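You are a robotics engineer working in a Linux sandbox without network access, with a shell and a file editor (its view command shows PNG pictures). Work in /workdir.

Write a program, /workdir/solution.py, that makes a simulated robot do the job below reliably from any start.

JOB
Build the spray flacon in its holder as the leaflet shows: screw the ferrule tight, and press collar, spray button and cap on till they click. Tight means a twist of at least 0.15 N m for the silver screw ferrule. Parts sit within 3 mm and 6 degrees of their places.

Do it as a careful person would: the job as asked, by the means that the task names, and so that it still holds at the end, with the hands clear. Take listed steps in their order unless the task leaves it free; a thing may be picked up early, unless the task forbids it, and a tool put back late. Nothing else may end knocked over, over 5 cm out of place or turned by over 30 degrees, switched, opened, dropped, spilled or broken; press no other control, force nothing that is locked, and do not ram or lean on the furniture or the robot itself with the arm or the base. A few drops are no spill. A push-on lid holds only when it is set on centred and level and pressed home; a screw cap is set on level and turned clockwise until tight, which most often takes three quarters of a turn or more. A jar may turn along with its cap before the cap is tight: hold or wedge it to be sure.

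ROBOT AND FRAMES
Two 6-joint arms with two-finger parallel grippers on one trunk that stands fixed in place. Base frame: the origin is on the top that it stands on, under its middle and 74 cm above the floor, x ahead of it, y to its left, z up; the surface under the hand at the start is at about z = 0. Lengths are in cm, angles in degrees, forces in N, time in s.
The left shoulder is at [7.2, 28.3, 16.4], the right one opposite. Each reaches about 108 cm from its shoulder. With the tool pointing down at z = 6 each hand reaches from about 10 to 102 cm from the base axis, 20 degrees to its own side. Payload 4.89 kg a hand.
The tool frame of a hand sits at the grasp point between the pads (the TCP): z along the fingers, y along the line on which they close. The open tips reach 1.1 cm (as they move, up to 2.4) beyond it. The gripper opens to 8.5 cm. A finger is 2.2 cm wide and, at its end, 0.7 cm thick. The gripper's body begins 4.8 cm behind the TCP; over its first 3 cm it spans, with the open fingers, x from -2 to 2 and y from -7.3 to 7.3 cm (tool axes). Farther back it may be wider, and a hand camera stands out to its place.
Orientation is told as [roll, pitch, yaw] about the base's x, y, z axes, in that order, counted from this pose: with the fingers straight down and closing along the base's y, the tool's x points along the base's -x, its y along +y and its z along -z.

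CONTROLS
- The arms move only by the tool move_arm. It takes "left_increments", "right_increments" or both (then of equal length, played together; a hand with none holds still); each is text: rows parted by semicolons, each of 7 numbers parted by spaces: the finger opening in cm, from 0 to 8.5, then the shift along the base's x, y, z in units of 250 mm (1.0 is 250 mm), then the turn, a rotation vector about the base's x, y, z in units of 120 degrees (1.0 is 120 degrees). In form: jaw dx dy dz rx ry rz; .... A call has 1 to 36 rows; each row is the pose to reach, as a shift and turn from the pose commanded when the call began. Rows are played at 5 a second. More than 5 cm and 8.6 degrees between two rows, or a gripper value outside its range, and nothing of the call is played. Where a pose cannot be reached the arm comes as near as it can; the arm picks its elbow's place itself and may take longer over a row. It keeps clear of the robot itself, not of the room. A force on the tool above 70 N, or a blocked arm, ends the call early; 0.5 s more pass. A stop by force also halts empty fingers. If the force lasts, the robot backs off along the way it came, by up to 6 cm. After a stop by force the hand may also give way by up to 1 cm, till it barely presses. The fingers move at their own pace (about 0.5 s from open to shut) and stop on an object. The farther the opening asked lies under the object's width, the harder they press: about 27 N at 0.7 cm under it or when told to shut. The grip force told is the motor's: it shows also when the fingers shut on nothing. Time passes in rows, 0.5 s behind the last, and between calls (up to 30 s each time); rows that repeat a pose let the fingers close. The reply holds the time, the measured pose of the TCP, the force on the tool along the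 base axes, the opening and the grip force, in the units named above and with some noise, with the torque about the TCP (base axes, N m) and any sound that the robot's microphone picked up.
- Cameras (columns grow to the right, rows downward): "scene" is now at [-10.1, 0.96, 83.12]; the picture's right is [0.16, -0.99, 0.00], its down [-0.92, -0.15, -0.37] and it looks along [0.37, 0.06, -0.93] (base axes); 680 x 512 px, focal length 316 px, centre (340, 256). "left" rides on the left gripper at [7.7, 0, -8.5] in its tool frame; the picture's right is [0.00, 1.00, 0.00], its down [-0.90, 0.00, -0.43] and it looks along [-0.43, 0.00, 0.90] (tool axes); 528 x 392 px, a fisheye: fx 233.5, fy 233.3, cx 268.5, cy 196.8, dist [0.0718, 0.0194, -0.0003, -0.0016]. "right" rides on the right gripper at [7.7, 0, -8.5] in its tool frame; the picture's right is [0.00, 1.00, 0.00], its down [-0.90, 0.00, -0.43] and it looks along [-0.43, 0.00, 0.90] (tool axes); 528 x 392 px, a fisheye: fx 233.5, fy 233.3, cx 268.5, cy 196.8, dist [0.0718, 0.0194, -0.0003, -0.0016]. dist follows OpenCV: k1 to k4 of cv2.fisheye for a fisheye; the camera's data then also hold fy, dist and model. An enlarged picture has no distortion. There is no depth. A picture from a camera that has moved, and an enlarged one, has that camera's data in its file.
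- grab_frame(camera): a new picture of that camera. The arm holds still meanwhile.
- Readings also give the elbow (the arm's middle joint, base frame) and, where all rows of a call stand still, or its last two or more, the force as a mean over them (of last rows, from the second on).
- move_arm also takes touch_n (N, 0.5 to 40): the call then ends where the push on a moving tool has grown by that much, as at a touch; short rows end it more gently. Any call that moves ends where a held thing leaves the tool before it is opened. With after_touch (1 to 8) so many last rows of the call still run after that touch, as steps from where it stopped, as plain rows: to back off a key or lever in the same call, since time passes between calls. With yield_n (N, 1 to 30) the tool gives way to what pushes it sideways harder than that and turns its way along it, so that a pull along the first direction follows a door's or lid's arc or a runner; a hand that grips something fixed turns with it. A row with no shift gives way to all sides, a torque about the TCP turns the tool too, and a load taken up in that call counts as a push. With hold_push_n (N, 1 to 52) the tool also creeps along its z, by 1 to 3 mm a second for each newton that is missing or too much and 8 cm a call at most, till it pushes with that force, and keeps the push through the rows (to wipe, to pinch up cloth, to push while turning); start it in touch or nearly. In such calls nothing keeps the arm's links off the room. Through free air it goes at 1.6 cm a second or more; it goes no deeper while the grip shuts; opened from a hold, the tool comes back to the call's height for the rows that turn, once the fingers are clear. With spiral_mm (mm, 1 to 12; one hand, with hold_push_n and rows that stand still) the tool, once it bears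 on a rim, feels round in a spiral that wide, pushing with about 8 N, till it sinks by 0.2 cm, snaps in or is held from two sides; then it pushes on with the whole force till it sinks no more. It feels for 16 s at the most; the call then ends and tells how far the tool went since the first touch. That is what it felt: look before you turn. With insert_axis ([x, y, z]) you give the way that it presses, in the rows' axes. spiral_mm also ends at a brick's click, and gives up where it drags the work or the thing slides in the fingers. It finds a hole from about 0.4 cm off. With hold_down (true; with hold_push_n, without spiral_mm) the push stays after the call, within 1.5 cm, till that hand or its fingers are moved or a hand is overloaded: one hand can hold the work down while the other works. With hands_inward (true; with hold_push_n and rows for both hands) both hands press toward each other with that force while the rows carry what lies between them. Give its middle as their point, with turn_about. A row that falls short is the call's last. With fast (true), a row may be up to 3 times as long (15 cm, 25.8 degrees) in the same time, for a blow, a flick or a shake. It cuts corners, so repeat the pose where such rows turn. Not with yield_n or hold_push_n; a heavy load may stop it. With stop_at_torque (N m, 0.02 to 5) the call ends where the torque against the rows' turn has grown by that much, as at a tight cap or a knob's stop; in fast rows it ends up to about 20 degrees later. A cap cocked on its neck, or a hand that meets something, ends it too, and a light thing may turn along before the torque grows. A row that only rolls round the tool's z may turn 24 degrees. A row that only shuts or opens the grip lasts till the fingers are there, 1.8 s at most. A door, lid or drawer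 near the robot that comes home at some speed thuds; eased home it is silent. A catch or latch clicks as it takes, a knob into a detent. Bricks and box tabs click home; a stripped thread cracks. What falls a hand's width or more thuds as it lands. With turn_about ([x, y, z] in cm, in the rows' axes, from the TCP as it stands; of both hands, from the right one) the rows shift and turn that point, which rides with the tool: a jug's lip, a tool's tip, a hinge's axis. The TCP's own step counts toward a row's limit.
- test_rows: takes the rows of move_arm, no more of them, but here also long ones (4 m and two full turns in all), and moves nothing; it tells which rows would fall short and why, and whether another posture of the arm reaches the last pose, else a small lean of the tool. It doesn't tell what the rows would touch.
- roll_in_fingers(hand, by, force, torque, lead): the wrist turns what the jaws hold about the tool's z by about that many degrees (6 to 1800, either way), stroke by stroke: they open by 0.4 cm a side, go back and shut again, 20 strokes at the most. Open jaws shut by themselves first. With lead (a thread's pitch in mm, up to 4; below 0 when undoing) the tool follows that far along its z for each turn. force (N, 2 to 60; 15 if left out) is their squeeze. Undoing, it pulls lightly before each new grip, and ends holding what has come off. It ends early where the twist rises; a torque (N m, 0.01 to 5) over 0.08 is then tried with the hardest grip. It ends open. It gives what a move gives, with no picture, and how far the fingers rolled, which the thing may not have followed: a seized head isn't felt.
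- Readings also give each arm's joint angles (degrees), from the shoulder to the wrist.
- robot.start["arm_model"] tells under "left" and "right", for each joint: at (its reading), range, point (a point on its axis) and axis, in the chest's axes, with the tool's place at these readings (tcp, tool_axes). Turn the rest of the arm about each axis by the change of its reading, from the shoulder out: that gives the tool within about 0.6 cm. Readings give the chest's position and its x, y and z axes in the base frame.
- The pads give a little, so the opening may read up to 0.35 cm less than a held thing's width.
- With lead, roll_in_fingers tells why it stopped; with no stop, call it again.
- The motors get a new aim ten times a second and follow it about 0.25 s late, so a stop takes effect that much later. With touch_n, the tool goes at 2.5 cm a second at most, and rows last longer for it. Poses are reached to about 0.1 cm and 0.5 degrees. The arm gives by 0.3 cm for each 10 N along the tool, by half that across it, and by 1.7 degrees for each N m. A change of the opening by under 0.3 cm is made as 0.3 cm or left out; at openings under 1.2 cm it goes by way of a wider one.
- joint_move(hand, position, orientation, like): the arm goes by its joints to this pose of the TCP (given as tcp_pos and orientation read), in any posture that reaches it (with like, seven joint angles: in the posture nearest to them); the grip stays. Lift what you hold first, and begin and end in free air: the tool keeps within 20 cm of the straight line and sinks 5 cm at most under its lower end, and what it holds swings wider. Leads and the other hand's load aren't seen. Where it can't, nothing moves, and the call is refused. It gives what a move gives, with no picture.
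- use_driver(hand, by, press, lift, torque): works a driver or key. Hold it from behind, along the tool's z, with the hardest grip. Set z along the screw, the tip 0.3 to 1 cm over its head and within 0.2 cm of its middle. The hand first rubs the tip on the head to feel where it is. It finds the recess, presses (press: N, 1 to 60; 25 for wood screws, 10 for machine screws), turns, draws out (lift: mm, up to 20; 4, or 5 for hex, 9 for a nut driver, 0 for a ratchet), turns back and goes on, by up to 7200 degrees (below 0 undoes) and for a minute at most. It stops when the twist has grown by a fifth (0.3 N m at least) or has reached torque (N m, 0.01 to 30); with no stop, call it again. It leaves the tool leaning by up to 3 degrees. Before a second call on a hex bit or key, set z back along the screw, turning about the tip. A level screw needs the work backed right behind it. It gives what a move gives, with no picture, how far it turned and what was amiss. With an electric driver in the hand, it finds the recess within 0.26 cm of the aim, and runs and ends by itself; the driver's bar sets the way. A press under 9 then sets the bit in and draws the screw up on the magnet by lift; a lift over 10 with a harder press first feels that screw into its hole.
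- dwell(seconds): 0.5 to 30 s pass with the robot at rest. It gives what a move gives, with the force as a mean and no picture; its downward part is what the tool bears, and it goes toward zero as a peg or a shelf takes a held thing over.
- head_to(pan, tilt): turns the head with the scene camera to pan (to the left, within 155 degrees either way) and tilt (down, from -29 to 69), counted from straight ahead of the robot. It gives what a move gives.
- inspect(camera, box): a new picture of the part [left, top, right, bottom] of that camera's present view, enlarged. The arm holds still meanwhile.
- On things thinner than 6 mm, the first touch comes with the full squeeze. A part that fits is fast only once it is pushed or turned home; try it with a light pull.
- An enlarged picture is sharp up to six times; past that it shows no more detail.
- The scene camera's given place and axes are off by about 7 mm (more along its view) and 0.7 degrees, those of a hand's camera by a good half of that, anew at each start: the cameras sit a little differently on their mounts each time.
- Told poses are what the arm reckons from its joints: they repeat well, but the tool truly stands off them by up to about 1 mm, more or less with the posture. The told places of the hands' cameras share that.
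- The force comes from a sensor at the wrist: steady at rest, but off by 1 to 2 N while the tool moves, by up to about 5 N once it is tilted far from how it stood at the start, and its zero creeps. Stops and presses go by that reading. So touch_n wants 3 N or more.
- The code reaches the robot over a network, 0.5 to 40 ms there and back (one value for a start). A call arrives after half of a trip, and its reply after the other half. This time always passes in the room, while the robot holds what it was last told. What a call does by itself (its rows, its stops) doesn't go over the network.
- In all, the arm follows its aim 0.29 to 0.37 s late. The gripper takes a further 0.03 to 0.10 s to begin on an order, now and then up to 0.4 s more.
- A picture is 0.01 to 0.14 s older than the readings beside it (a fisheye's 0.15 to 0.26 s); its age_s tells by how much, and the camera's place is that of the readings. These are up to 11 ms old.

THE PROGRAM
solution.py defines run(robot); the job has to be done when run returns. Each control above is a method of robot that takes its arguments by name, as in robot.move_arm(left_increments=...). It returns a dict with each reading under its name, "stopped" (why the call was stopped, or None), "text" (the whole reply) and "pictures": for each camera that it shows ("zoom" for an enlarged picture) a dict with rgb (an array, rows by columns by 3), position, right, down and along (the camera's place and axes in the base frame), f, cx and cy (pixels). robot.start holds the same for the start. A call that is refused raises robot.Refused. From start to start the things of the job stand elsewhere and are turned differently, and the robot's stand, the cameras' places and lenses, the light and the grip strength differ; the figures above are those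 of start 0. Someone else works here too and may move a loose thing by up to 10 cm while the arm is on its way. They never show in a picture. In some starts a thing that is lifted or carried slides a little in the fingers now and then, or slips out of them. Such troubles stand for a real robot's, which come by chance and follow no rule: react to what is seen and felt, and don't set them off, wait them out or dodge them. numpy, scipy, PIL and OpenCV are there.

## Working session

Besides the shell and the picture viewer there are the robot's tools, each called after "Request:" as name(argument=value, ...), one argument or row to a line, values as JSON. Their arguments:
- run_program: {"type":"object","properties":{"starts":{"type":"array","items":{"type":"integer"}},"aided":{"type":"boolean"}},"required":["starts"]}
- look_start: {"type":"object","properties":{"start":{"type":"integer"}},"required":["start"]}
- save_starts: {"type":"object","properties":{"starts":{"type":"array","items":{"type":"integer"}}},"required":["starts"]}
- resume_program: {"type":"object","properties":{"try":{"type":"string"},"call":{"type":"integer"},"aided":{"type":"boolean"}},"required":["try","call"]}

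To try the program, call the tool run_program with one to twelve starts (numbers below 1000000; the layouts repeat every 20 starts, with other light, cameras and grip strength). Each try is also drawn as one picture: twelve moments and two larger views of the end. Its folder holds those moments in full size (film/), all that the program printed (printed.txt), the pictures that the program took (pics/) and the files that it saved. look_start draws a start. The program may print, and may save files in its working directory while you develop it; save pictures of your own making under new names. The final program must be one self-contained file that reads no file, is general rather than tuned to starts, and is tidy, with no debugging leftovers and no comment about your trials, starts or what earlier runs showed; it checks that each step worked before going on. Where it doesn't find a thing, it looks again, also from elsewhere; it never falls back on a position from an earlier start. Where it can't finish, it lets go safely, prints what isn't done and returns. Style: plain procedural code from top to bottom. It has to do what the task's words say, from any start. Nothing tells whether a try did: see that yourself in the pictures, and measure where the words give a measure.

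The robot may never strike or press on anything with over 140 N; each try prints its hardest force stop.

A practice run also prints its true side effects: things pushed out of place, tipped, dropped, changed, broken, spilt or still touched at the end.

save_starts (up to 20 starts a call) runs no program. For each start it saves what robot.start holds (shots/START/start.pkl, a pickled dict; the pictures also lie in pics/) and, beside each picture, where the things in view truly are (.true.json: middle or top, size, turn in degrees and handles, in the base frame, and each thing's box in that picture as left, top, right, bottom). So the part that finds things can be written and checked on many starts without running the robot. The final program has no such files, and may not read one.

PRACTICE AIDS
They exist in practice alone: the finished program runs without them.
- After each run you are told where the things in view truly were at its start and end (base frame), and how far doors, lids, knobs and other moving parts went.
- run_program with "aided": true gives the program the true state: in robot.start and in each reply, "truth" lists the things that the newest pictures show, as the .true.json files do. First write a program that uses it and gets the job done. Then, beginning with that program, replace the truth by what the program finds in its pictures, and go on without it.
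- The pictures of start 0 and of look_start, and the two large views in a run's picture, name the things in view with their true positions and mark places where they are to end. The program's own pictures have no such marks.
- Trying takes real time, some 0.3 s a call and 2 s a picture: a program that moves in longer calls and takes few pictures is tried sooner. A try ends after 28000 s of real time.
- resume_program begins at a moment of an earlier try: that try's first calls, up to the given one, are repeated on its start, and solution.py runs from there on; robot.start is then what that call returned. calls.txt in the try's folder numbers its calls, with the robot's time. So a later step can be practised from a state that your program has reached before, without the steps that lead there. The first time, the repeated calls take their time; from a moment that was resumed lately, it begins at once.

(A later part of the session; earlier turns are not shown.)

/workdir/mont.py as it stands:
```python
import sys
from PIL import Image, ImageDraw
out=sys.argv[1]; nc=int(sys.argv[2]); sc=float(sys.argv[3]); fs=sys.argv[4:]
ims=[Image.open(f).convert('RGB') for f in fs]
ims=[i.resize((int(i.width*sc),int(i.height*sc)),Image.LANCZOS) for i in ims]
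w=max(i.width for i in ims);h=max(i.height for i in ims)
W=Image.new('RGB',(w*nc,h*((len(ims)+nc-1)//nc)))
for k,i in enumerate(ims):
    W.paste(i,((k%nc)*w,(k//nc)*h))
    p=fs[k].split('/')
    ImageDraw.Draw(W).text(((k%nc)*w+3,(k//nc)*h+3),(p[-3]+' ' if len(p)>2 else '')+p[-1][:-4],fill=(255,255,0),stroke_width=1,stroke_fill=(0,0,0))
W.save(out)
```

Request:
run_program(
  starts=[21,22,23,25,28,29,31,33,35,38],
  aided=true,
)

```text
start 21: the program ran to its end; ended at 7 s after 11 calls; force stops 0; side effects: none; picture: runs/013_start21/film.png
truly, at the start (base frame, cm): leather sleeve middle [46.1, 37.5, 1.8], turned 71.0 degrees; square flacon middle [21.5, -1.4, 4.5], turned -118.0 degrees; gold shoulder plate middle [29.3, 29.9, 0.6], turned -38.0 degrees; dip tube pump middle [42.0, 20.5, 5.8], turned -90.0 degrees; silver screw ferrule middle [29.2, -19.9, 1.3], turned -104.0 degrees; gold collar middle [30.3, -4.9, 1.6], turned -10.0 degrees; black spray button middle [27.1, 21.9, 0.7], turned -46.0 degrees; walnut cap middle [35.8, -17.3, 1.9], turned 81.0 degrees; flacon leaflet middle [56.7, 6.8, 13.3], turned -95.0 degrees; red hose coupling middle [37.9, 48.5, 0.8], turned -90.0 degrees; red hose coupling middle [37.9, 58.5, 0.8], turned -90.0 degrees; blue hose coupling middle [37.9, 66.5, 0.8], turned -90.0 degrees
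truly, at the end (base frame, cm): leather sleeve middle [46.1, 37.5, 1.8], turned 71.0 degrees; square flacon middle [21.5, -1.4, 4.5], turned -118.0 degrees; gold shoulder plate middle [29.3, 29.9, 0.6], turned -38.0 degrees; blue neck insert middle [12.8, 29.8, 0.8], turned 120.0 degrees; dip tube pump middle [42.0, 20.5, 5.8], turned -90.0 degrees; silver screw ferrule middle [29.2, -19.9, 1.3], turned -104.0 degrees; gold collar middle [30.3, -4.9, 1.6], turned -10.0 degrees; black spray button middle [27.1, 21.9, 0.7], turned -46.0 degrees; walnut cap middle [35.8, -17.3, 1.9], turned 81.0 degrees; flacon leaflet middle [56.7, 6.8, 13.3], turned -95.0 degrees
[54.77, 46.44, 36.02] [56.03, -2.96, 36.02] []
[27.99, 17.99, 35.95] [27.99, -18.02, 35.99] []
[46.04, 18.0, 36.01] [46.05, -18.01, 35.95] []

start 22: the program ran to its end; ended at 6 s after 11 calls; force stops 0; side effects: none; picture: runs/013_start22/film.png
truly, at the start (base frame, cm): leather sleeve middle [22.4, 23.4, 1.8], turned 126.0 degrees; square flacon middle [28.1, 10.6, 4.5], turned 49.0 degrees; gold shoulder plate middle [19.3, 7.3, 0.6], turned 154.0 degrees; blue neck insert middle [27.4, -19.0, 0.8], turned -167.0 degrees; dip tube pump middle [37.0, 10.5, 5.8], turned -90.0 degrees; silver screw ferrule middle [32.4, -19.0, 1.3], turned 159.0 degrees; black spray button middle [18.1, -29.3, 0.7], turned -22.0 degrees; walnut cap middle [28.8, -40.7, 1.9], turned 44.0 degrees; flacon leaflet middle [49.9, -14.2, 13.3], turned -85.0 degrees; red hose coupling middle [32.9, 38.5, 0.8], turned -90.0 degrees
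truly, at the end (base frame, cm): leather sleeve middle [22.4, 23.4, 1.8], turned 126.0 degrees; square flacon middle [28.1, 10.6, 4.5], turned 49.0 degrees; gold shoulder plate middle [19.3, 7.3, 0.6], turned 154.0 degrees; blue neck insert middle [27.4, -19.0, 0.8], turned -167.0 degrees; dip tube pump middle [37.0, 10.5, 5.8], turned -90.0 degrees; silver screw ferrule middle [32.4, -19.0, 1.3], turned 159.0 degrees; gold collar middle [8.6, -1.1, 1.6], turned 166.0 degrees; black spray button middle [18.1, -29.3, 0.7], turned -22.0 degrees; walnut cap middle [28.8, -40.7, 1.9], turned 44.0 degrees; flacon leaflet middle [49.9, -14.2, 13.3], turned -85.0 degrees; red hose coupling middle [32.9, 38.5, 0.8], turned -90.0 degrees
[56.72, 22.53, 36.04] [52.0, -20.89, 35.97] []
[27.98, 18.03, 35.94] [28.06, -18.06, 36.03] []
[45.99, 17.94, 35.98] [45.97, -17.98, 35.99] []

start 23: the program ran to its end; ended at 6 s after 11 calls; force stops 0; side effects: none; picture: runs/013_start23/film.png
truly, at the start (base frame, cm): leather sleeve middle [46.9, 22.2, 1.8], turned -5.0 degrees; square flacon middle [24.5, 23.1, 4.5], turned 104.0 degrees; gold shoulder plate middle [4.2, 9.9, 0.6], turned -57.0 degrees; blue neck insert middle [37.5, 12.8, 0.8], turned -28.0 degrees; dip tube pump middle [37.0, 20.5, 5.8], turned -90.0 degrees; silver screw ferrule middle [14.7, -6.1, 1.3], turned 178.0 degrees; gold collar middle [15.4, -13.1, 1.6], turned 135.0 degrees; black spray button middle [30.8, -24.4, 0.7], turned 131.0 degrees; walnut cap middle [16.5, 6.8, 1.9], turned -53.0 degrees; flacon leaflet middle [53.9, -6.6, 13.3], turned -88.0 degrees; red hose coupling middle [32.9, 48.5, 0.8], turned -90.0 degrees; red hose coupling middle [32.9, 58.5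, 0.8], turned -90.0 degrees; blue hose coupling middle [32.9, 66.5, 0.8], turned -90.0 degrees
truly, at the end (base frame, cm): leather sleeve middle [46.9, 22.2, 1.8], turned -5.0 degrees; square flacon middle [24.5, 23.1, 4.5], turned 104.0 degrees; gold shoulder plate middle [4.2, 9.9, 0.6], turned -57.0 degrees; blue neck insert middle [37.5, 12.8, 0.8], turned -28.0 degrees; dip tube pump middle [37.0, 20.5, 5.8], turned -90.0 degrees; silver screw ferrule middle [14.7, -6.1, 1.3], turned 178.0 degrees; gold collar middle [15.4, -13.1, 1.6], turned 135.0 degrees; black spray button middle [30.8, -24.4, 0.7], turned 131.0 degrees; walnut cap middle [16.5, 6.8, 1.9], turned -53.0 degrees; flacon leaflet middle [53.9, -6.6, 13.3], turned -88.0 degrees
[44.61, 44.26, 36.04] [47.28, -4.28, 35.97] []
[28.0, 18.02, 35.96] [28.03, -18.01, 36.0] []
[46.0, 18.02, 36.02] [45.99, -17.99, 36.01] []

start 25: the program ran to its end; ended at 7 s after 11 calls; force stops 0; side effects: none; picture: runs/013_start25/film.png
truly, at the start (base frame, cm): leather sleeve middle [10.2, 21.6, 1.8], turned -53.0 degrees; square flacon middle [30.3, -1.9, 4.5], turned 8.0 degrees; gold shoulder plate middle [21.1, -13.4, 0.6], turned -58.0 degrees; blue neck insert middle [16.4, -6.0, 0.8], turned -114.0 degrees; dip tube pump middle [32.0, 15.5, 5.8], turned -90.0 degrees; silver screw ferrule middle [30.8, 11.5, 1.3], turned -168.0 degrees; gold collar middle [9.8, -18.1, 1.6], turned 7.0 degrees; walnut cap middle [16.6, -31.4, 1.9], turned 54.0 degrees; flacon leaflet middle [49.4, -4.6, 13.3], turned -93.0 degrees; speed dial of the magnetic stirrer middle [77.3, -80.5, 7.9], turned to 0.0 degrees (shut 0.0, open 270.0)
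truly, at the end (base frame, cm): leather sleeve middle [10.2, 21.6, 1.8], turned -53.0 degrees; square flacon middle [30.3, -1.9, 4.5], turned 8.0 degrees; gold shoulder plate middle [21.1, -13.4, 0.6], turned -58.0 degrees; blue neck insert middle [16.4, -6.0, 0.8], turned -114.0 degrees; dip tube pump middle [32.0, 15.5, 5.8], turned -90.0 degrees; silver screw ferrule middle [30.8, 11.5, 1.3], turned -168.0 degrees; gold collar middle [9.8, -18.1, 1.6], turned 7.0 degrees; black spray button middle [11.8, 9.6, 0.7], turned 43.0 degrees; walnut cap middle [16.6, -31.4, 1.9], turned 54.0 degrees; flacon leaflet middle [49.4, -4.6, 13.3], turned -93.0 degrees
truly, parts that move: speed dial of the magnetic stirrer turns from 0 (shut) to 270 (open) degrees: 0 at the start, 0 to 0 on the way, 0 at the end
[55.34, 9.06, 36.0] [66.74, -42.34, 36.03] []
[28.03, 17.96, 35.99] [27.94, -18.0, 35.98] []
[46.01, 18.03, 35.99] [46.08, -18.01, 36.04] []

start 28: the program ran to its end; ended at 7 s after 11 calls; force stops 0; side effects: none; picture: runs/013_start28/film.png
truly, at the start (base frame, cm): leather sleeve middle [11.4, 26.1, 1.8], turned -83.0 degrees; square flacon middle [38.0, 30.5, 4.5], turned 120.0 degrees; gold shoulder plate middle [34.5, 40.7, 0.6], turned -53.0 degrees; blue neck insert middle [21.7, 18.7, 0.8], turned -126.0 degrees; dip tube pump middle [47.0, 25.5, 5.8], turned -90.0 degrees; silver screw ferrule middle [30.3, -5.5, 1.3], turned -169.0 degrees; gold collar middle [56.2, -7.1, 1.6], turned -169.0 degrees; black spray button middle [49.1, 6.0, 0.7], turned -156.0 degrees; walnut cap middle [28.2, 17.0, 1.9], turned -146.0 degrees; red hose coupling middle [42.9, 63.5, 0.8], turned -90.0 degrees; blue hose coupling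 middle [42.9, 71.5, 0.8], turned -90.0 degrees; red hose coupling middle [42.9, 53.5, 0.8], turned -90.0 degrees; flacon leaflet middle [64.2, 22.0, 13.3], turned -90.0 degrees
truly, at the end (base frame, cm): leather sleeve middle [11.4, 26.1, 1.8], turned -83.0 degrees; square flacon middle [38.0, 30.5, 4.5], turned 120.0 degrees; gold shoulder plate middle [34.5, 40.7, 0.6], turned -53.0 degrees; blue neck insert middle [21.7, 18.7, 0.8], turned -126.0 degrees; dip tube pump middle [47.0, 25.5, 5.8], turned -90.0 degrees; silver screw ferrule middle [30.3, -5.5, 1.3], turned -169.0 degrees; gold collar middle [56.2, -7.1, 1.6], turned -169.0 degrees; black spray button middle [49.1, 6.0, 0.7], turned -156.0 degrees; walnut cap middle [28.2, 17.0, 1.9], turned -146.0 degrees; flacon leaflet middle [64.2, 22.0, 13.3], turned -90.0 degrees
[42.66, 62.62, 36.02] [38.71, 3.17, 35.99] []
[27.98, 18.02, 35.99] [27.96, -18.03, 36.0] []
[46.05, 17.97, 35.99] [46.01, -17.96, 35.98] []

start 29: the program ran to its end; ended at 7 s after 11 calls; force stops 0; side effects: none; picture: runs/013_start29/film.png
truly, at the start (base frame, cm): leather sleeve middle [33.1, -7.9, 1.8], turned 91.0 degrees; square flacon middle [42.9, 20.7, 4.5], turned -48.0 degrees; gold shoulder plate middle [10.6, -0.9, 0.6], turned 142.0 degrees; blue neck insert middle [20.8, 3.8, 0.8], turned -80.0 degrees; dip tube pump middle [32.0, 5.5, 5.8], turned -90.0 degrees; silver screw ferrule middle [6.1, -9.0, 1.3], turned -61.0 degrees; gold collar middle [4.4, -21.1, 1.6], turned 46.0 degrees; black spray button middle [33.2, -17.9, 0.7], turned -165.0 degrees; walnut cap middle [17.9, -23.0, 1.9], turned -72.0 degrees; flacon leaflet middle [48.7, -7.9, 13.3], turned -92.0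 degrees; red hose coupling middle [27.9, 33.5, 0.8], turned -90.0 degrees
truly, at the end (base frame, cm): leather sleeve middle [33.1, -7.9, 1.8], turned 91.0 degrees; square flacon middle [42.9, 20.7, 4.5], turned -48.0 degrees; gold shoulder plate middle [10.6, -0.9, 0.6], turned 142.0 degrees; blue neck insert middle [20.8, 3.8, 0.8], turned -80.0 degrees; dip tube pump middle [32.0, 5.5, 5.8], turned -90.0 degrees; silver screw ferrule middle [6.1, -9.0, 1.3], turned -61.0 degrees; gold collar middle [4.4, -21.1, 1.6], turned 46.0 degrees; black spray button middle [33.2, -17.9, 0.7], turned -165.0 degrees; walnut cap middle [17.9, -23.0, 1.9], turned -72.0 degrees; flacon leaflet middle [48.7, -7.9, 13.3], turned -92.0 degrees; red hose coupling middle [27.9, 33.5, 0.8], turned -90.0 degrees
[47.36, 3.1, 35.97] [46.37, -47.38, 36.0] []
[27.99, 18.02, 36.0] [27.96, -18.06, 36.04] []
[46.04, 18.01, 36.0] [46.03, -18.02, 35.94] []

start 31: the program ran to its end; ended at 6 s after 11 calls; force stops 0; side effects: none; picture: runs/013_start31/film.png
truly, at the start (base frame, cm): leather sleeve middle [26.7, -6.2, 1.8], turned 56.0 degrees; square flacon middle [49.5, 27.3, 4.5], turned -28.0 degrees; gold shoulder plate middle [28.8, 17.6, 0.6], turned 26.0 degrees; blue neck insert middle [31.8, -13.0, 0.8], turned -172.0 degrees; dip tube pump middle [47.0, 15.5, 5.8], turned -90.0 degrees; silver screw ferrule middle [15.0, 16.0, 1.3], turned 155.0 degrees; gold collar middle [24.8, 9.8, 1.6], turned 131.0 degrees; black spray button middle [31.7, 11.5, 0.7], turned -89.0 degrees; walnut cap middle [29.7, -22.9, 1.9], turned 100.0 degrees; flacon leaflet middle [53.6, -10.3, 13.3], turned -101.0 degrees; red hose coupling middle [42.9,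 43.5, 0.8], turned -90.0 degrees
truly, at the end (base frame, cm): leather sleeve middle [26.7, -6.2, 1.8], turned 56.0 degrees; square flacon middle [49.5, 27.3, 4.5], turned -28.0 degrees; gold shoulder plate middle [28.8, 17.6, 0.6], turned 26.0 degrees; blue neck insert middle [31.8, -13.0, 0.8], turned -172.0 degrees; dip tube pump middle [47.0, 15.5, 5.8], turned -90.0 degrees; silver screw ferrule middle [15.0, 16.0, 1.3], turned 155.0 degrees; gold collar middle [24.8, 9.8, 1.6], turned 131.0 degrees; black spray button middle [31.7, 11.5, 0.7], turned -89.0 degrees; walnut cap middle [29.7, -22.9, 1.9], turned 100.0 degrees; flacon leaflet middle [53.6, -10.3, 13.3], turned -101.0 degrees; red hose coupling middle [42.9, 43.5, 0.8], turned -90.0 degrees
[51.78, 21.62, 36.02] [62.38, -27.36, 35.98] []
[27.97, 18.04, 35.97] [28.01, -18.02, 36.0] []
[46.03, 17.96, 36.04] [46.04, -18.01, 35.97] []

start 33: the program ran to its end; ended at 6 s after 11 calls; force stops 0; side effects: none; picture: runs/013_start33/film.png
truly, at the start (base frame, cm): leather sleeve middle [25.6, -20.8, 1.8], turned 111.0 degrees; square flacon middle [23.1, 12.2, 4.5], turned 80.0 degrees; gold shoulder plate middle [10.4, -2.2, 0.6], turned 104.0 degrees; blue neck insert middle [29.4, 16.7, 0.8], turned -93.0 degrees; dip tube pump middle [42.0, 5.5, 5.8], turned -90.0 degrees; silver screw ferrule middle [32.0, -31.2, 1.3], turned 78.0 degrees; gold collar middle [26.2, 2.5, 1.6], turned -133.0 degrees; black spray button middle [25.4, -34.1, 0.7], turned 150.0 degrees; walnut cap middle [25.8, -40.6, 1.9], turned -63.0 degrees; flacon leaflet middle [57.8, -0.3, 13.3], turned -91.0 degrees; red hose coupling middle [37.9, 33.5, 0.8], turned -90.0 degrees
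truly, at the end (base frame, cm): leather sleeve middle [25.6, -20.8, 1.8], turned 111.0 degrees; square flacon middle [23.1, 12.2, 4.5], turned 80.0 degrees; gold shoulder plate middle [10.4, -2.2, 0.6], turned 104.0 degrees; blue neck insert middle [29.4, 16.7, 0.8], turned -93.0 degrees; dip tube pump middle [42.0, 5.5, 5.8], turned -90.0 degrees; silver screw ferrule middle [32.0, -31.2, 1.3], turned 78.0 degrees; gold collar middle [26.2, 2.5, 1.6], turned -133.0 degrees; black spray button middle [25.4, -34.1, 0.7], turned 150.0 degrees; walnut cap middle [25.8, -40.6, 1.9], turned -63.0 degrees; flacon leaflet middle [57.8, -0.3, 13.3], turned -91.0 degrees; red hose coupling middle [37.9, 33.5, 0.8], turned -90.0 degrees; red hose coupling middle [37.9, 43.5, 0.8], turned -90.0 degrees
[47.49, 0.94, 35.92] [46.96, -49.86, 36.02] []
[28.05, 17.98, 36.04] [27.98, -18.02, 36.01] []
[46.01, 18.01, 36.03] [46.08, -18.01, 35.96] []

start 35: the program ran to its end; ended at 7 s after 11 calls; force stops 0; side effects: none; picture: runs/013_start35/film.png
truly, at the start (base frame, cm): leather sleeve middle [24.4, -14.9, 1.8], turned 127.0 degrees; square flacon middle [38.0, 6.7, 4.5], turned 108.0 degrees; gold shoulder plate middle [49.6, 18.8, 0.6], turned -88.0 degrees; blue neck insert middle [43.6, 17.4, 0.8], turned 96.0 degrees; dip tube pump middle [47.0, 5.5, 5.8], turned -90.0 degrees; silver screw ferrule middle [30.1, -31.1, 1.3], turned 86.0 degrees; gold collar middle [50.7, -23.5, 1.6], turned 46.0 degrees; black spray button middle [17.4, -15.4, 0.7], turned 152.0 degrees; walnut cap middle [42.5, -34.9, 1.9], turned -55.0 degrees; flacon leaflet middle [65.2, -17.7, 13.3], turned -91.0 degrees; red hose coupling middle [42.9, 33.5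, 0.8], turned -90.0 degrees
truly, at the end (base frame, cm): leather sleeve middle [24.4, -14.9, 1.8], turned 127.0 degrees; square flacon middle [38.0, 6.7, 4.5], turned 108.0 degrees; gold shoulder plate middle [49.6, 18.8, 0.6], turned -88.0 degrees; blue neck insert middle [43.6, 17.4, 0.8], turned 96.0 degrees; dip tube pump middle [47.0, 5.5, 5.8], turned -90.0 degrees; silver screw ferrule middle [30.1, -31.1, 1.3], turned 86.0 degrees; gold collar middle [50.7, -23.5, 1.6], turned 46.0 degrees; black spray button middle [17.4, -15.4, 0.7], turned 152.0 degrees; walnut cap middle [42.5, -34.9, 1.9], turned -55.0 degrees; flacon leaflet middle [65.2, -17.7, 13.3], turned -91.0 degrees; red hose coupling middle [42.9, 33.5, 0.8], turned -90.0 degrees; red hose coupling middle [42.9, 43.5, 0.8], turned -90.0 degrees
[55.62, 7.2, 36.02] [63.3, -38.48, 35.99] []
[27.98, 17.97, 35.93] [27.97, -18.07, 35.99] []
[46.02, 18.08, 36.06] [46.02, -17.93, 36.0] []

start 38: the program ran to its end; ended at 6 s after 11 calls; force stops 0; side effects: none; picture: runs/013_start38/film.png
truly, at the start (base frame, cm): leather sleeve middle [32.6, 18.3, 1.8], turned 80.0 degrees; square flacon middle [26.4, 24.1, 4.5], turned -71.0 degrees; gold shoulder plate middle [18.4, -0.4, 0.6], turned -89.0 degrees; blue neck insert middle [56.2, 15.5, 0.8], turned -132.0 degrees; dip tube pump middle [47.0, 15.5, 5.8], turned -90.0 degrees; silver screw ferrule middle [29.5, -1.3, 1.3], turned -50.0 degrees; gold collar middle [42.2, -9.7, 1.6], turned 153.0 degrees; black spray button middle [28.1, 7.6, 0.7], turned -116.0 degrees; walnut cap middle [16.2, -17.4, 1.9], turned -108.0 degrees; flacon leaflet middle [59.2, -9.5, 13.3], turned -84.0 degrees; red hose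 coupling middle [42.9, 43.5, 0.8], turned -90.0 degrees; red hose coupling middle [42.9, 53.5, 0.8], turned -90.0 degrees
truly, at the end (base frame, cm): leather sleeve middle [32.6, 18.3, 1.8], turned 80.0 degrees; square flacon middle [26.4, 24.1, 4.5], turned -71.0 degrees; gold shoulder plate middle [18.4, -0.4, 0.6], turned -89.0 degrees; blue neck insert middle [56.2, 15.5, 0.8], turned -132.0 degrees; dip tube pump middle [47.0, 15.5, 5.8], turned -90.0 degrees; silver screw ferrule middle [29.5, -1.3, 1.3], turned -50.0 degrees; gold collar middle [42.2, -9.7, 1.6], turned 153.0 degrees; black spray button middle [28.1, 7.6, 0.7], turned -116.0 degrees; walnut cap middle [16.2, -17.4, 1.9], turned -108.0 degrees; flacon leaflet middle [59.2, -9.5, 13.3], turned -84.0 degrees; red hose coupling middle [42.9, 43.5, 0.8], turned -90.0 degrees
[51.26, 22.55, 36.03] [58.42, -16.09, 35.96] []
[28.04, 18.06, 36.03] [27.98, -18.05, 36.05] []
[46.0, 17.99, 35.94] [46.05, -18.02, 35.97] []
```

```bash
cd /workdir; ls runs | tail -10; ls runs/*start21/pics; python3 mont.py pics/a.png 4 .9 runs/*start{21,29,31}/pics/*zoom.png runs/*start29/pics/00[1-9]*t.png runs/*start29/pics/01*t.png
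```

```text
013_start21
013_start22
013_start23
013_start25
013_start28
013_start29
013_start31
013_start33
013_start35
013_start38
000_left.json
000_left.png
000_right.json
000_right.png
000_scene.json
000_scene.png
003_left.json
003_left.png
004_zoom.json
004_zoom.png
005_right.json
005_right.png
006_zoom.json
006_zoom.png
009_left.json
009_left.png
010_zoom.json
010_zoom.png
011_right.json
011_right.png
012_zoom.json
012_zoom.png
```

View /workdir/pics/a.png

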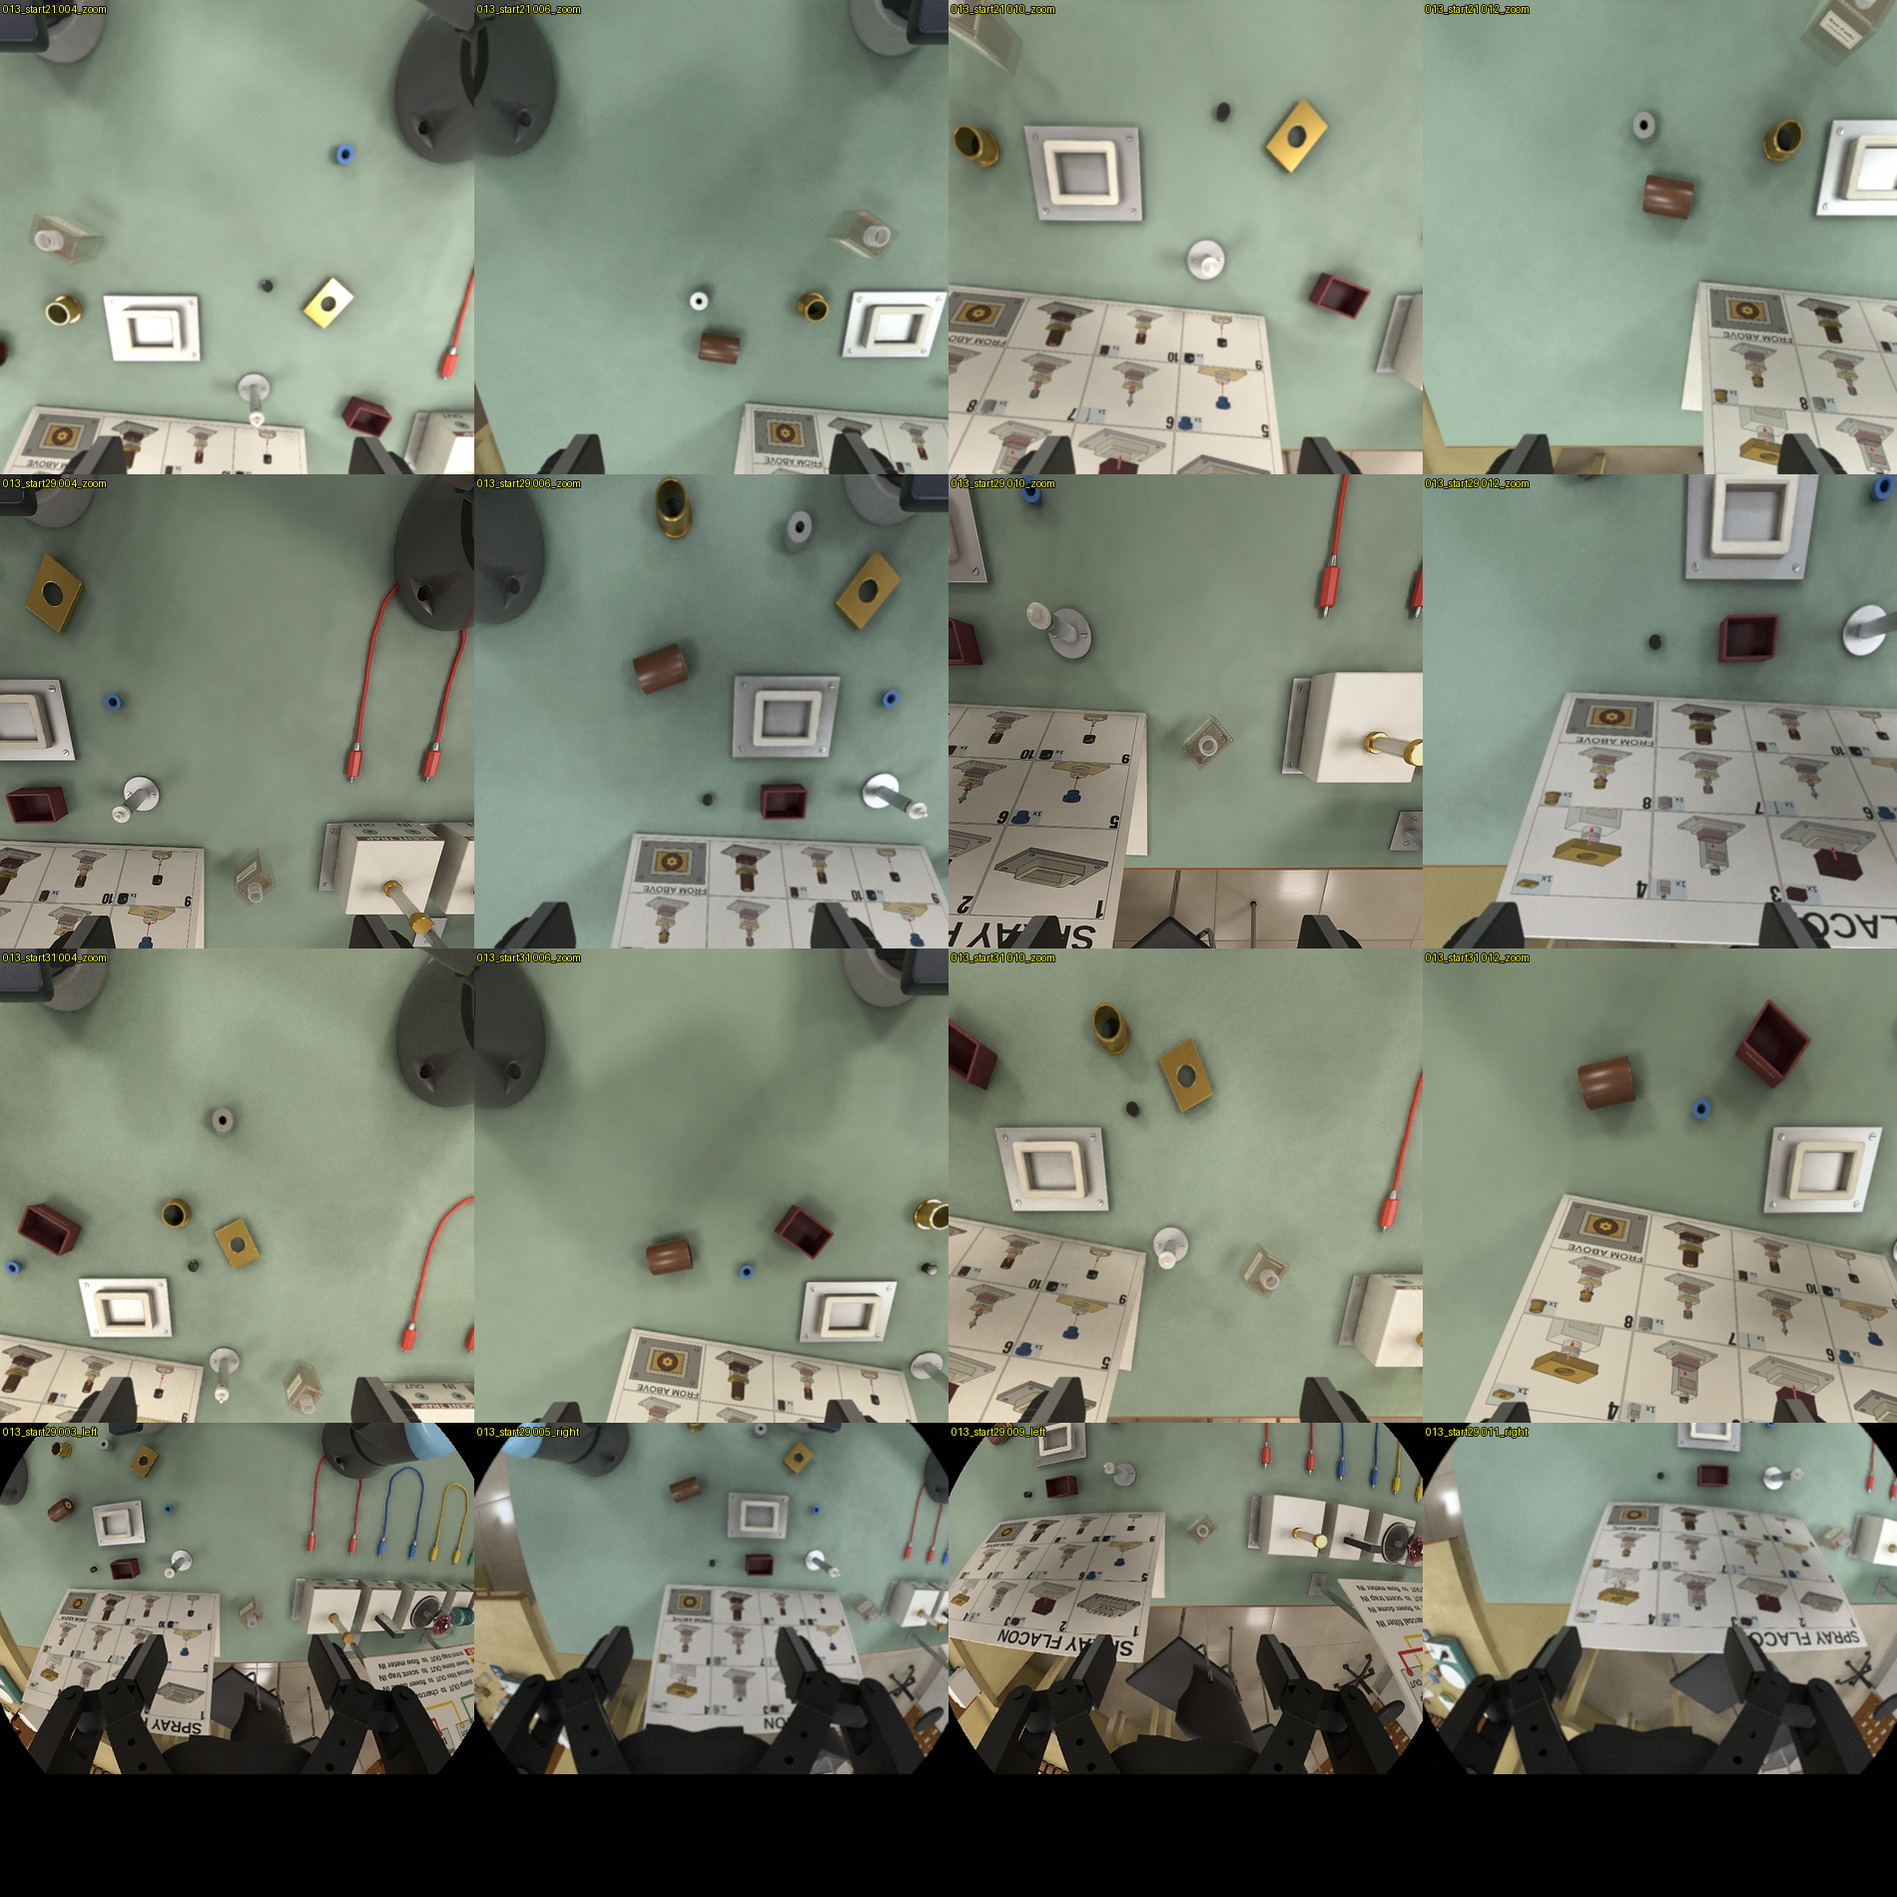

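```bash
cd /workdir && ls && ls dev && cat dev/base.py dev/fit.py dev/ortho.py && cat dev/c2.py
```

```text
dev
mont.py
pics
runs
shots
showtruth.py
solution.py
start0
base.py
c1.py
c2.py
cal0.npy
cal0left.npy
cal0right.npy
e1.py
e2.py
e3.py
e4.py
e5.py
e6.py
e7.py
fit.py
g1.py
mech.py
ortho.py
import numpy as np, cv2, time, json, pickle
from scipy.spatial.transform import Rotation as Rot
DOWN=np.diag([-1.,1.,-1.])
S={}
def down(yaw,pitch=0):
    return Rot.from_euler('ZY',[yaw,pitch],degrees=True).as_matrix()@DOWN
def note(r):
    if 'left_tcp_pos' in r: S['r']=r
    return r
def pose(h):
    r=S['r']
    return np.array(r[h+'_tcp_pos'],float), Rot.from_euler('xyz',r[h+'_orientation'],degrees=True).as_matrix()@DOWN
def rows_to(h,p,R,jaw,step=4.0,astep=8.0,hold=0):
    p0,R0=S.get('cmd'+h) or pose(h)
    S['cmd'+h]=(np.array(p,float),R)
    d=np.array(p,float)-p0; rv=Rot.from_matrix(R@R0.T).as_rotvec(degrees=True)
    n=int(max(1,np.ceil(np.linalg.norm(d)/step),np.ceil(np.linalg.norm(rv)/astep)))
    ks=list(range(1,n+1))+[n]*hold
    return '; '.join(' '.join('%.5f'%v for v in [jaw,*(d*k/n/25),*(rv*k/n/120)]) for k in ks)
def go(h,p,R=None,jaw=None,step=4.0,astep=8.0,hold=0,quiet=False,**kw):
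    if R is None: R=(S.get('cmd'+h) or pose(h))[1]
    if jaw is None: jaw=S.get('jaw'+h,8.5)
    S['jaw'+h]=jaw
    t=time.time()
    r=note(S['robot'].move_arm(**{h+'_increments':rows_to(h,p,R,jaw,step,astep,hold)},**kw))
    if r['stopped'] or 'hold_push_n' in kw:
        q,Q=pose(h); S['cmd'+h]=(np.array([p[0],p[1],q[2]]),Q if 'stop_at_torque' in kw else R)
    if not quiet: print('go',h[0],np.round(p,2),kw,'->',r[h+'_tcp_pos'],r[h+'_orientation'],'F',r[h+'_wrist_force'],'T',r[h+'_torque'],'w',r[h+'_grip_width'],r[h+'_grip_force'],'t',r['t'],[x[:260].replace("the commanded pose now lies on the row's line, as far along as the tool got",'').replace('the force on the tool changed by as much as was asked','TOUCH') for x in extra(r)])
    return r
def extra(r):
    return [l for l in r['text'].split('\n') if not l.startswith(('t:','left_','right_','chest','head','left joints','right joints'))]
def proj(pic,P):
    P=np.atleast_2d(P)-pic['position']
    x=P@pic['right'];y=P@pic['down'];z=P@pic['along']
    if 'dist' in pic and pic.get('model')=='fisheye':
        r=np.hypot(x,y);th=np.arctan2(r,z);k=pic['dist']
        td=th*(1+k[0]*th**2+k[1]*th**4+k[2]*th**6+k[3]*th**8)
        return np.c_[pic['cx']+pic['f']*td*x/r,pic['cy']+pic['fy']*td*y/r]
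    return np.c_[pic['cx']+pic['f']*x/z,pic['cy']+pic['f']*y/z]
def zoom(h,P,rad):
    note(S['robot'].dwell(seconds=.5))
    pic=note(S['robot'].grab_frame(camera=h))['pictures'][h]
    c=proj(pic,P)[0]; r=pic['f']*rad/np.linalg.norm(np.array(P)-pic['position'])
    box=[int(max(0,c[0]-r)),int(max(0,c[1]-r)),int(min(pic['rgb'].shape[1],c[0]+r)),int(min(pic['rgb'].shape[0],c[1]+r))]
    z=note(S['robot'].inspect(camera=h,box=box))['pictures']['zoom']
    S.setdefault('log',[]).append((h,pose(h),pic,z,box))
    return z
import sys; sys.path.insert(0,'/workdir/dev')
from ortho import *
from scipy.optimize import least_squares
from scipy.ndimage import map_coordinates
def ring(r,z,n=48,a0=0,a1=360):
    a=np.radians(np.linspace(a0,a1,n,endpoint=False))
    return np.c_[r*np.cos(a),r*np.sin(a),np.full(n,z),-np.sin(a),np.cos(a),0*a]
def frame(a,b,z,n=14,cut=.3):
    s=np.linspace(-1,1,n); o=np.ones(n)
    return np.vstack([np.c_[s*(a/2-cut),k*o*b/2,o*z,o,0*o,0*o] for k in(-1,1)]+[np.c_[k*o*a/2,s*(b/2-cut),o*z,0*o,o,0*o] for k in(-1,1)])
def placed(M,p,R): return np.c_[M[:,:3]@R.T+p,M[:,3:]@R.T]
def rz(a): return Rot.from_euler('z',a,degrees=True).as_matrix()
def fixcam(pic,e):
    A=np.c_[pic['right'],pic['down'],pic['along']]
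    B=A@Rot.from_rotvec(e[3:],degrees=True).as_matrix()
    return dict(pic,position=pic['position']+A@e[:3],right=B[:,0],down=B[:,1],along=B[:,2])
def find(pic,M,reach,sig=1.0):
    uv=proj(pic,M[:,:3]); t=proj(pic,M[:,:3]+.01*M[:,3:])-uv; t/=np.linalg.norm(t,axis=1)[:,None]; n=np.c_[t[:,1],-t[:,0]]
    im=cv2.GaussianBlur(np.sqrt(pic['rgb'].astype(np.float32)+10),(0,0),sig)
    s=np.arange(-reach-1,reach+1.01,.25)
    prof=0
    for k in(-2,0,2):
        q=(uv[:,None]+s[None,:,None]*n[:,None]+k*t[:,None]-.5)
        prof=prof+np.stack([map_coordinates(im[...,c],[q[...,1],q[...,0]],order=1,mode='nearest') for c in range(3)],-1)/3
    g=np.linalg.norm(prof[:,8:]-prof[:,:-8],axis=2)/2; s=s[4:-4]
    k=g.argmax(1); ok=(k>0)&(k<len(s)-1)
    return uv+s[k][:,None]*n,n,g.max(1)*ok
def draw(pic,M,sc=2,col=(255,0,0),im=None):
    if im is None: im=cv2.resize(pic['rgb'],None,fx=sc,fy=sc,interpolation=cv2.INTER_CUBIC)
    for u in proj(pic,M[:,:3]): cv2.circle(im,(int(u[0]*sc*16-8),int(u[1]*sc*16-8)),16,col,-1,cv2.LINE_AA,4)
    return im
import sys; sys.path.insert(0,'/workdir/dev')
from base import *
def ortho(pic,c,z,half,ppc):
    n=int(2*half*ppc); g=(np.arange(n)+.5)/ppc-half
    X,Y=np.meshgrid(c[0]-g,c[1]-g,indexing='ij')
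    uv=proj(pic,np.c_[X.ravel(),Y.ravel(),np.full(X.size,z)]).astype(np.float32).reshape(n,n,2)-.5
    im=cv2.remap(pic['rgb'],uv[...,0],uv[...,1],cv2.INTER_CUBIC)
    return im
def grid(im,ppc,step=1):
    im=im.copy(); n=im.shape[0]
    for k in np.arange(-20,20,step):
        p=int(round(n/2+k*ppc))
        if 0<=p<n: im[p,::4]=(255,255,0) if k else (255,0,0); im[::4,p]=(255,255,0) if k else (255,0,0)
    return im
from fit import *
np.set_printoptions(suppress=True,linewidth=200)
LL=pickle.load(open('runs/006_start0/log.pkl','rb'))
def model(x):
    d=x[9:]
    return placed(np.vstack([frame(d[0],d[1],d[2]),frame(d[3],d[4],d[5]),frame(d[6],d[7],d[8],cut=.8)]),[x[0],x[1],0],rz(x[2]))
for h,L in (('right',LL[:7]),('left',LL[15:22])):
  x=np.r_[33.15,6.25,-90,np.zeros(6),12,8.9,.6,5.5,3.9,2.0,7.45,5.85,2.1]
  for it,reach in enumerate([16,12,8,6,4,3,2,2,2]):
    F=[find(fixcam(l[3],x[3:9]),model(x),reach) for l in L]
    def res(y):
        M=model(y)
        r=np.concatenate([((proj(fixcam(l[3],y[3:9]),M[:,:3])-f[0])*f[1]).sum(1)*(f[2]>.1) for l,f in zip(L,F)])
        return np.r_[r,(y[11]-.6)*100,(y[9:]-x[9:])*(1000 if it<3 else 0)]
    s=least_squares(res,x,loss='cauchy',f_scale=max(.4,reach/6)); x=s.x
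  print(h,np.round(x,3),np.median(abs(s.fun)),[round(np.median(abs(a)),2) for a in s.fun[:-10].reshape(7,-1)])
  np.save(f'dev/cal0{h}.npy',x[3:9])
  cv2.imwrite(f'pics/a{h}.png',np.vstack([np.hstack([draw(fixcam(l[3],x[3:9]),model(x),1) for l in LLL]) for LLL in (L[:3],L[3:6])])[...,::-1])
```

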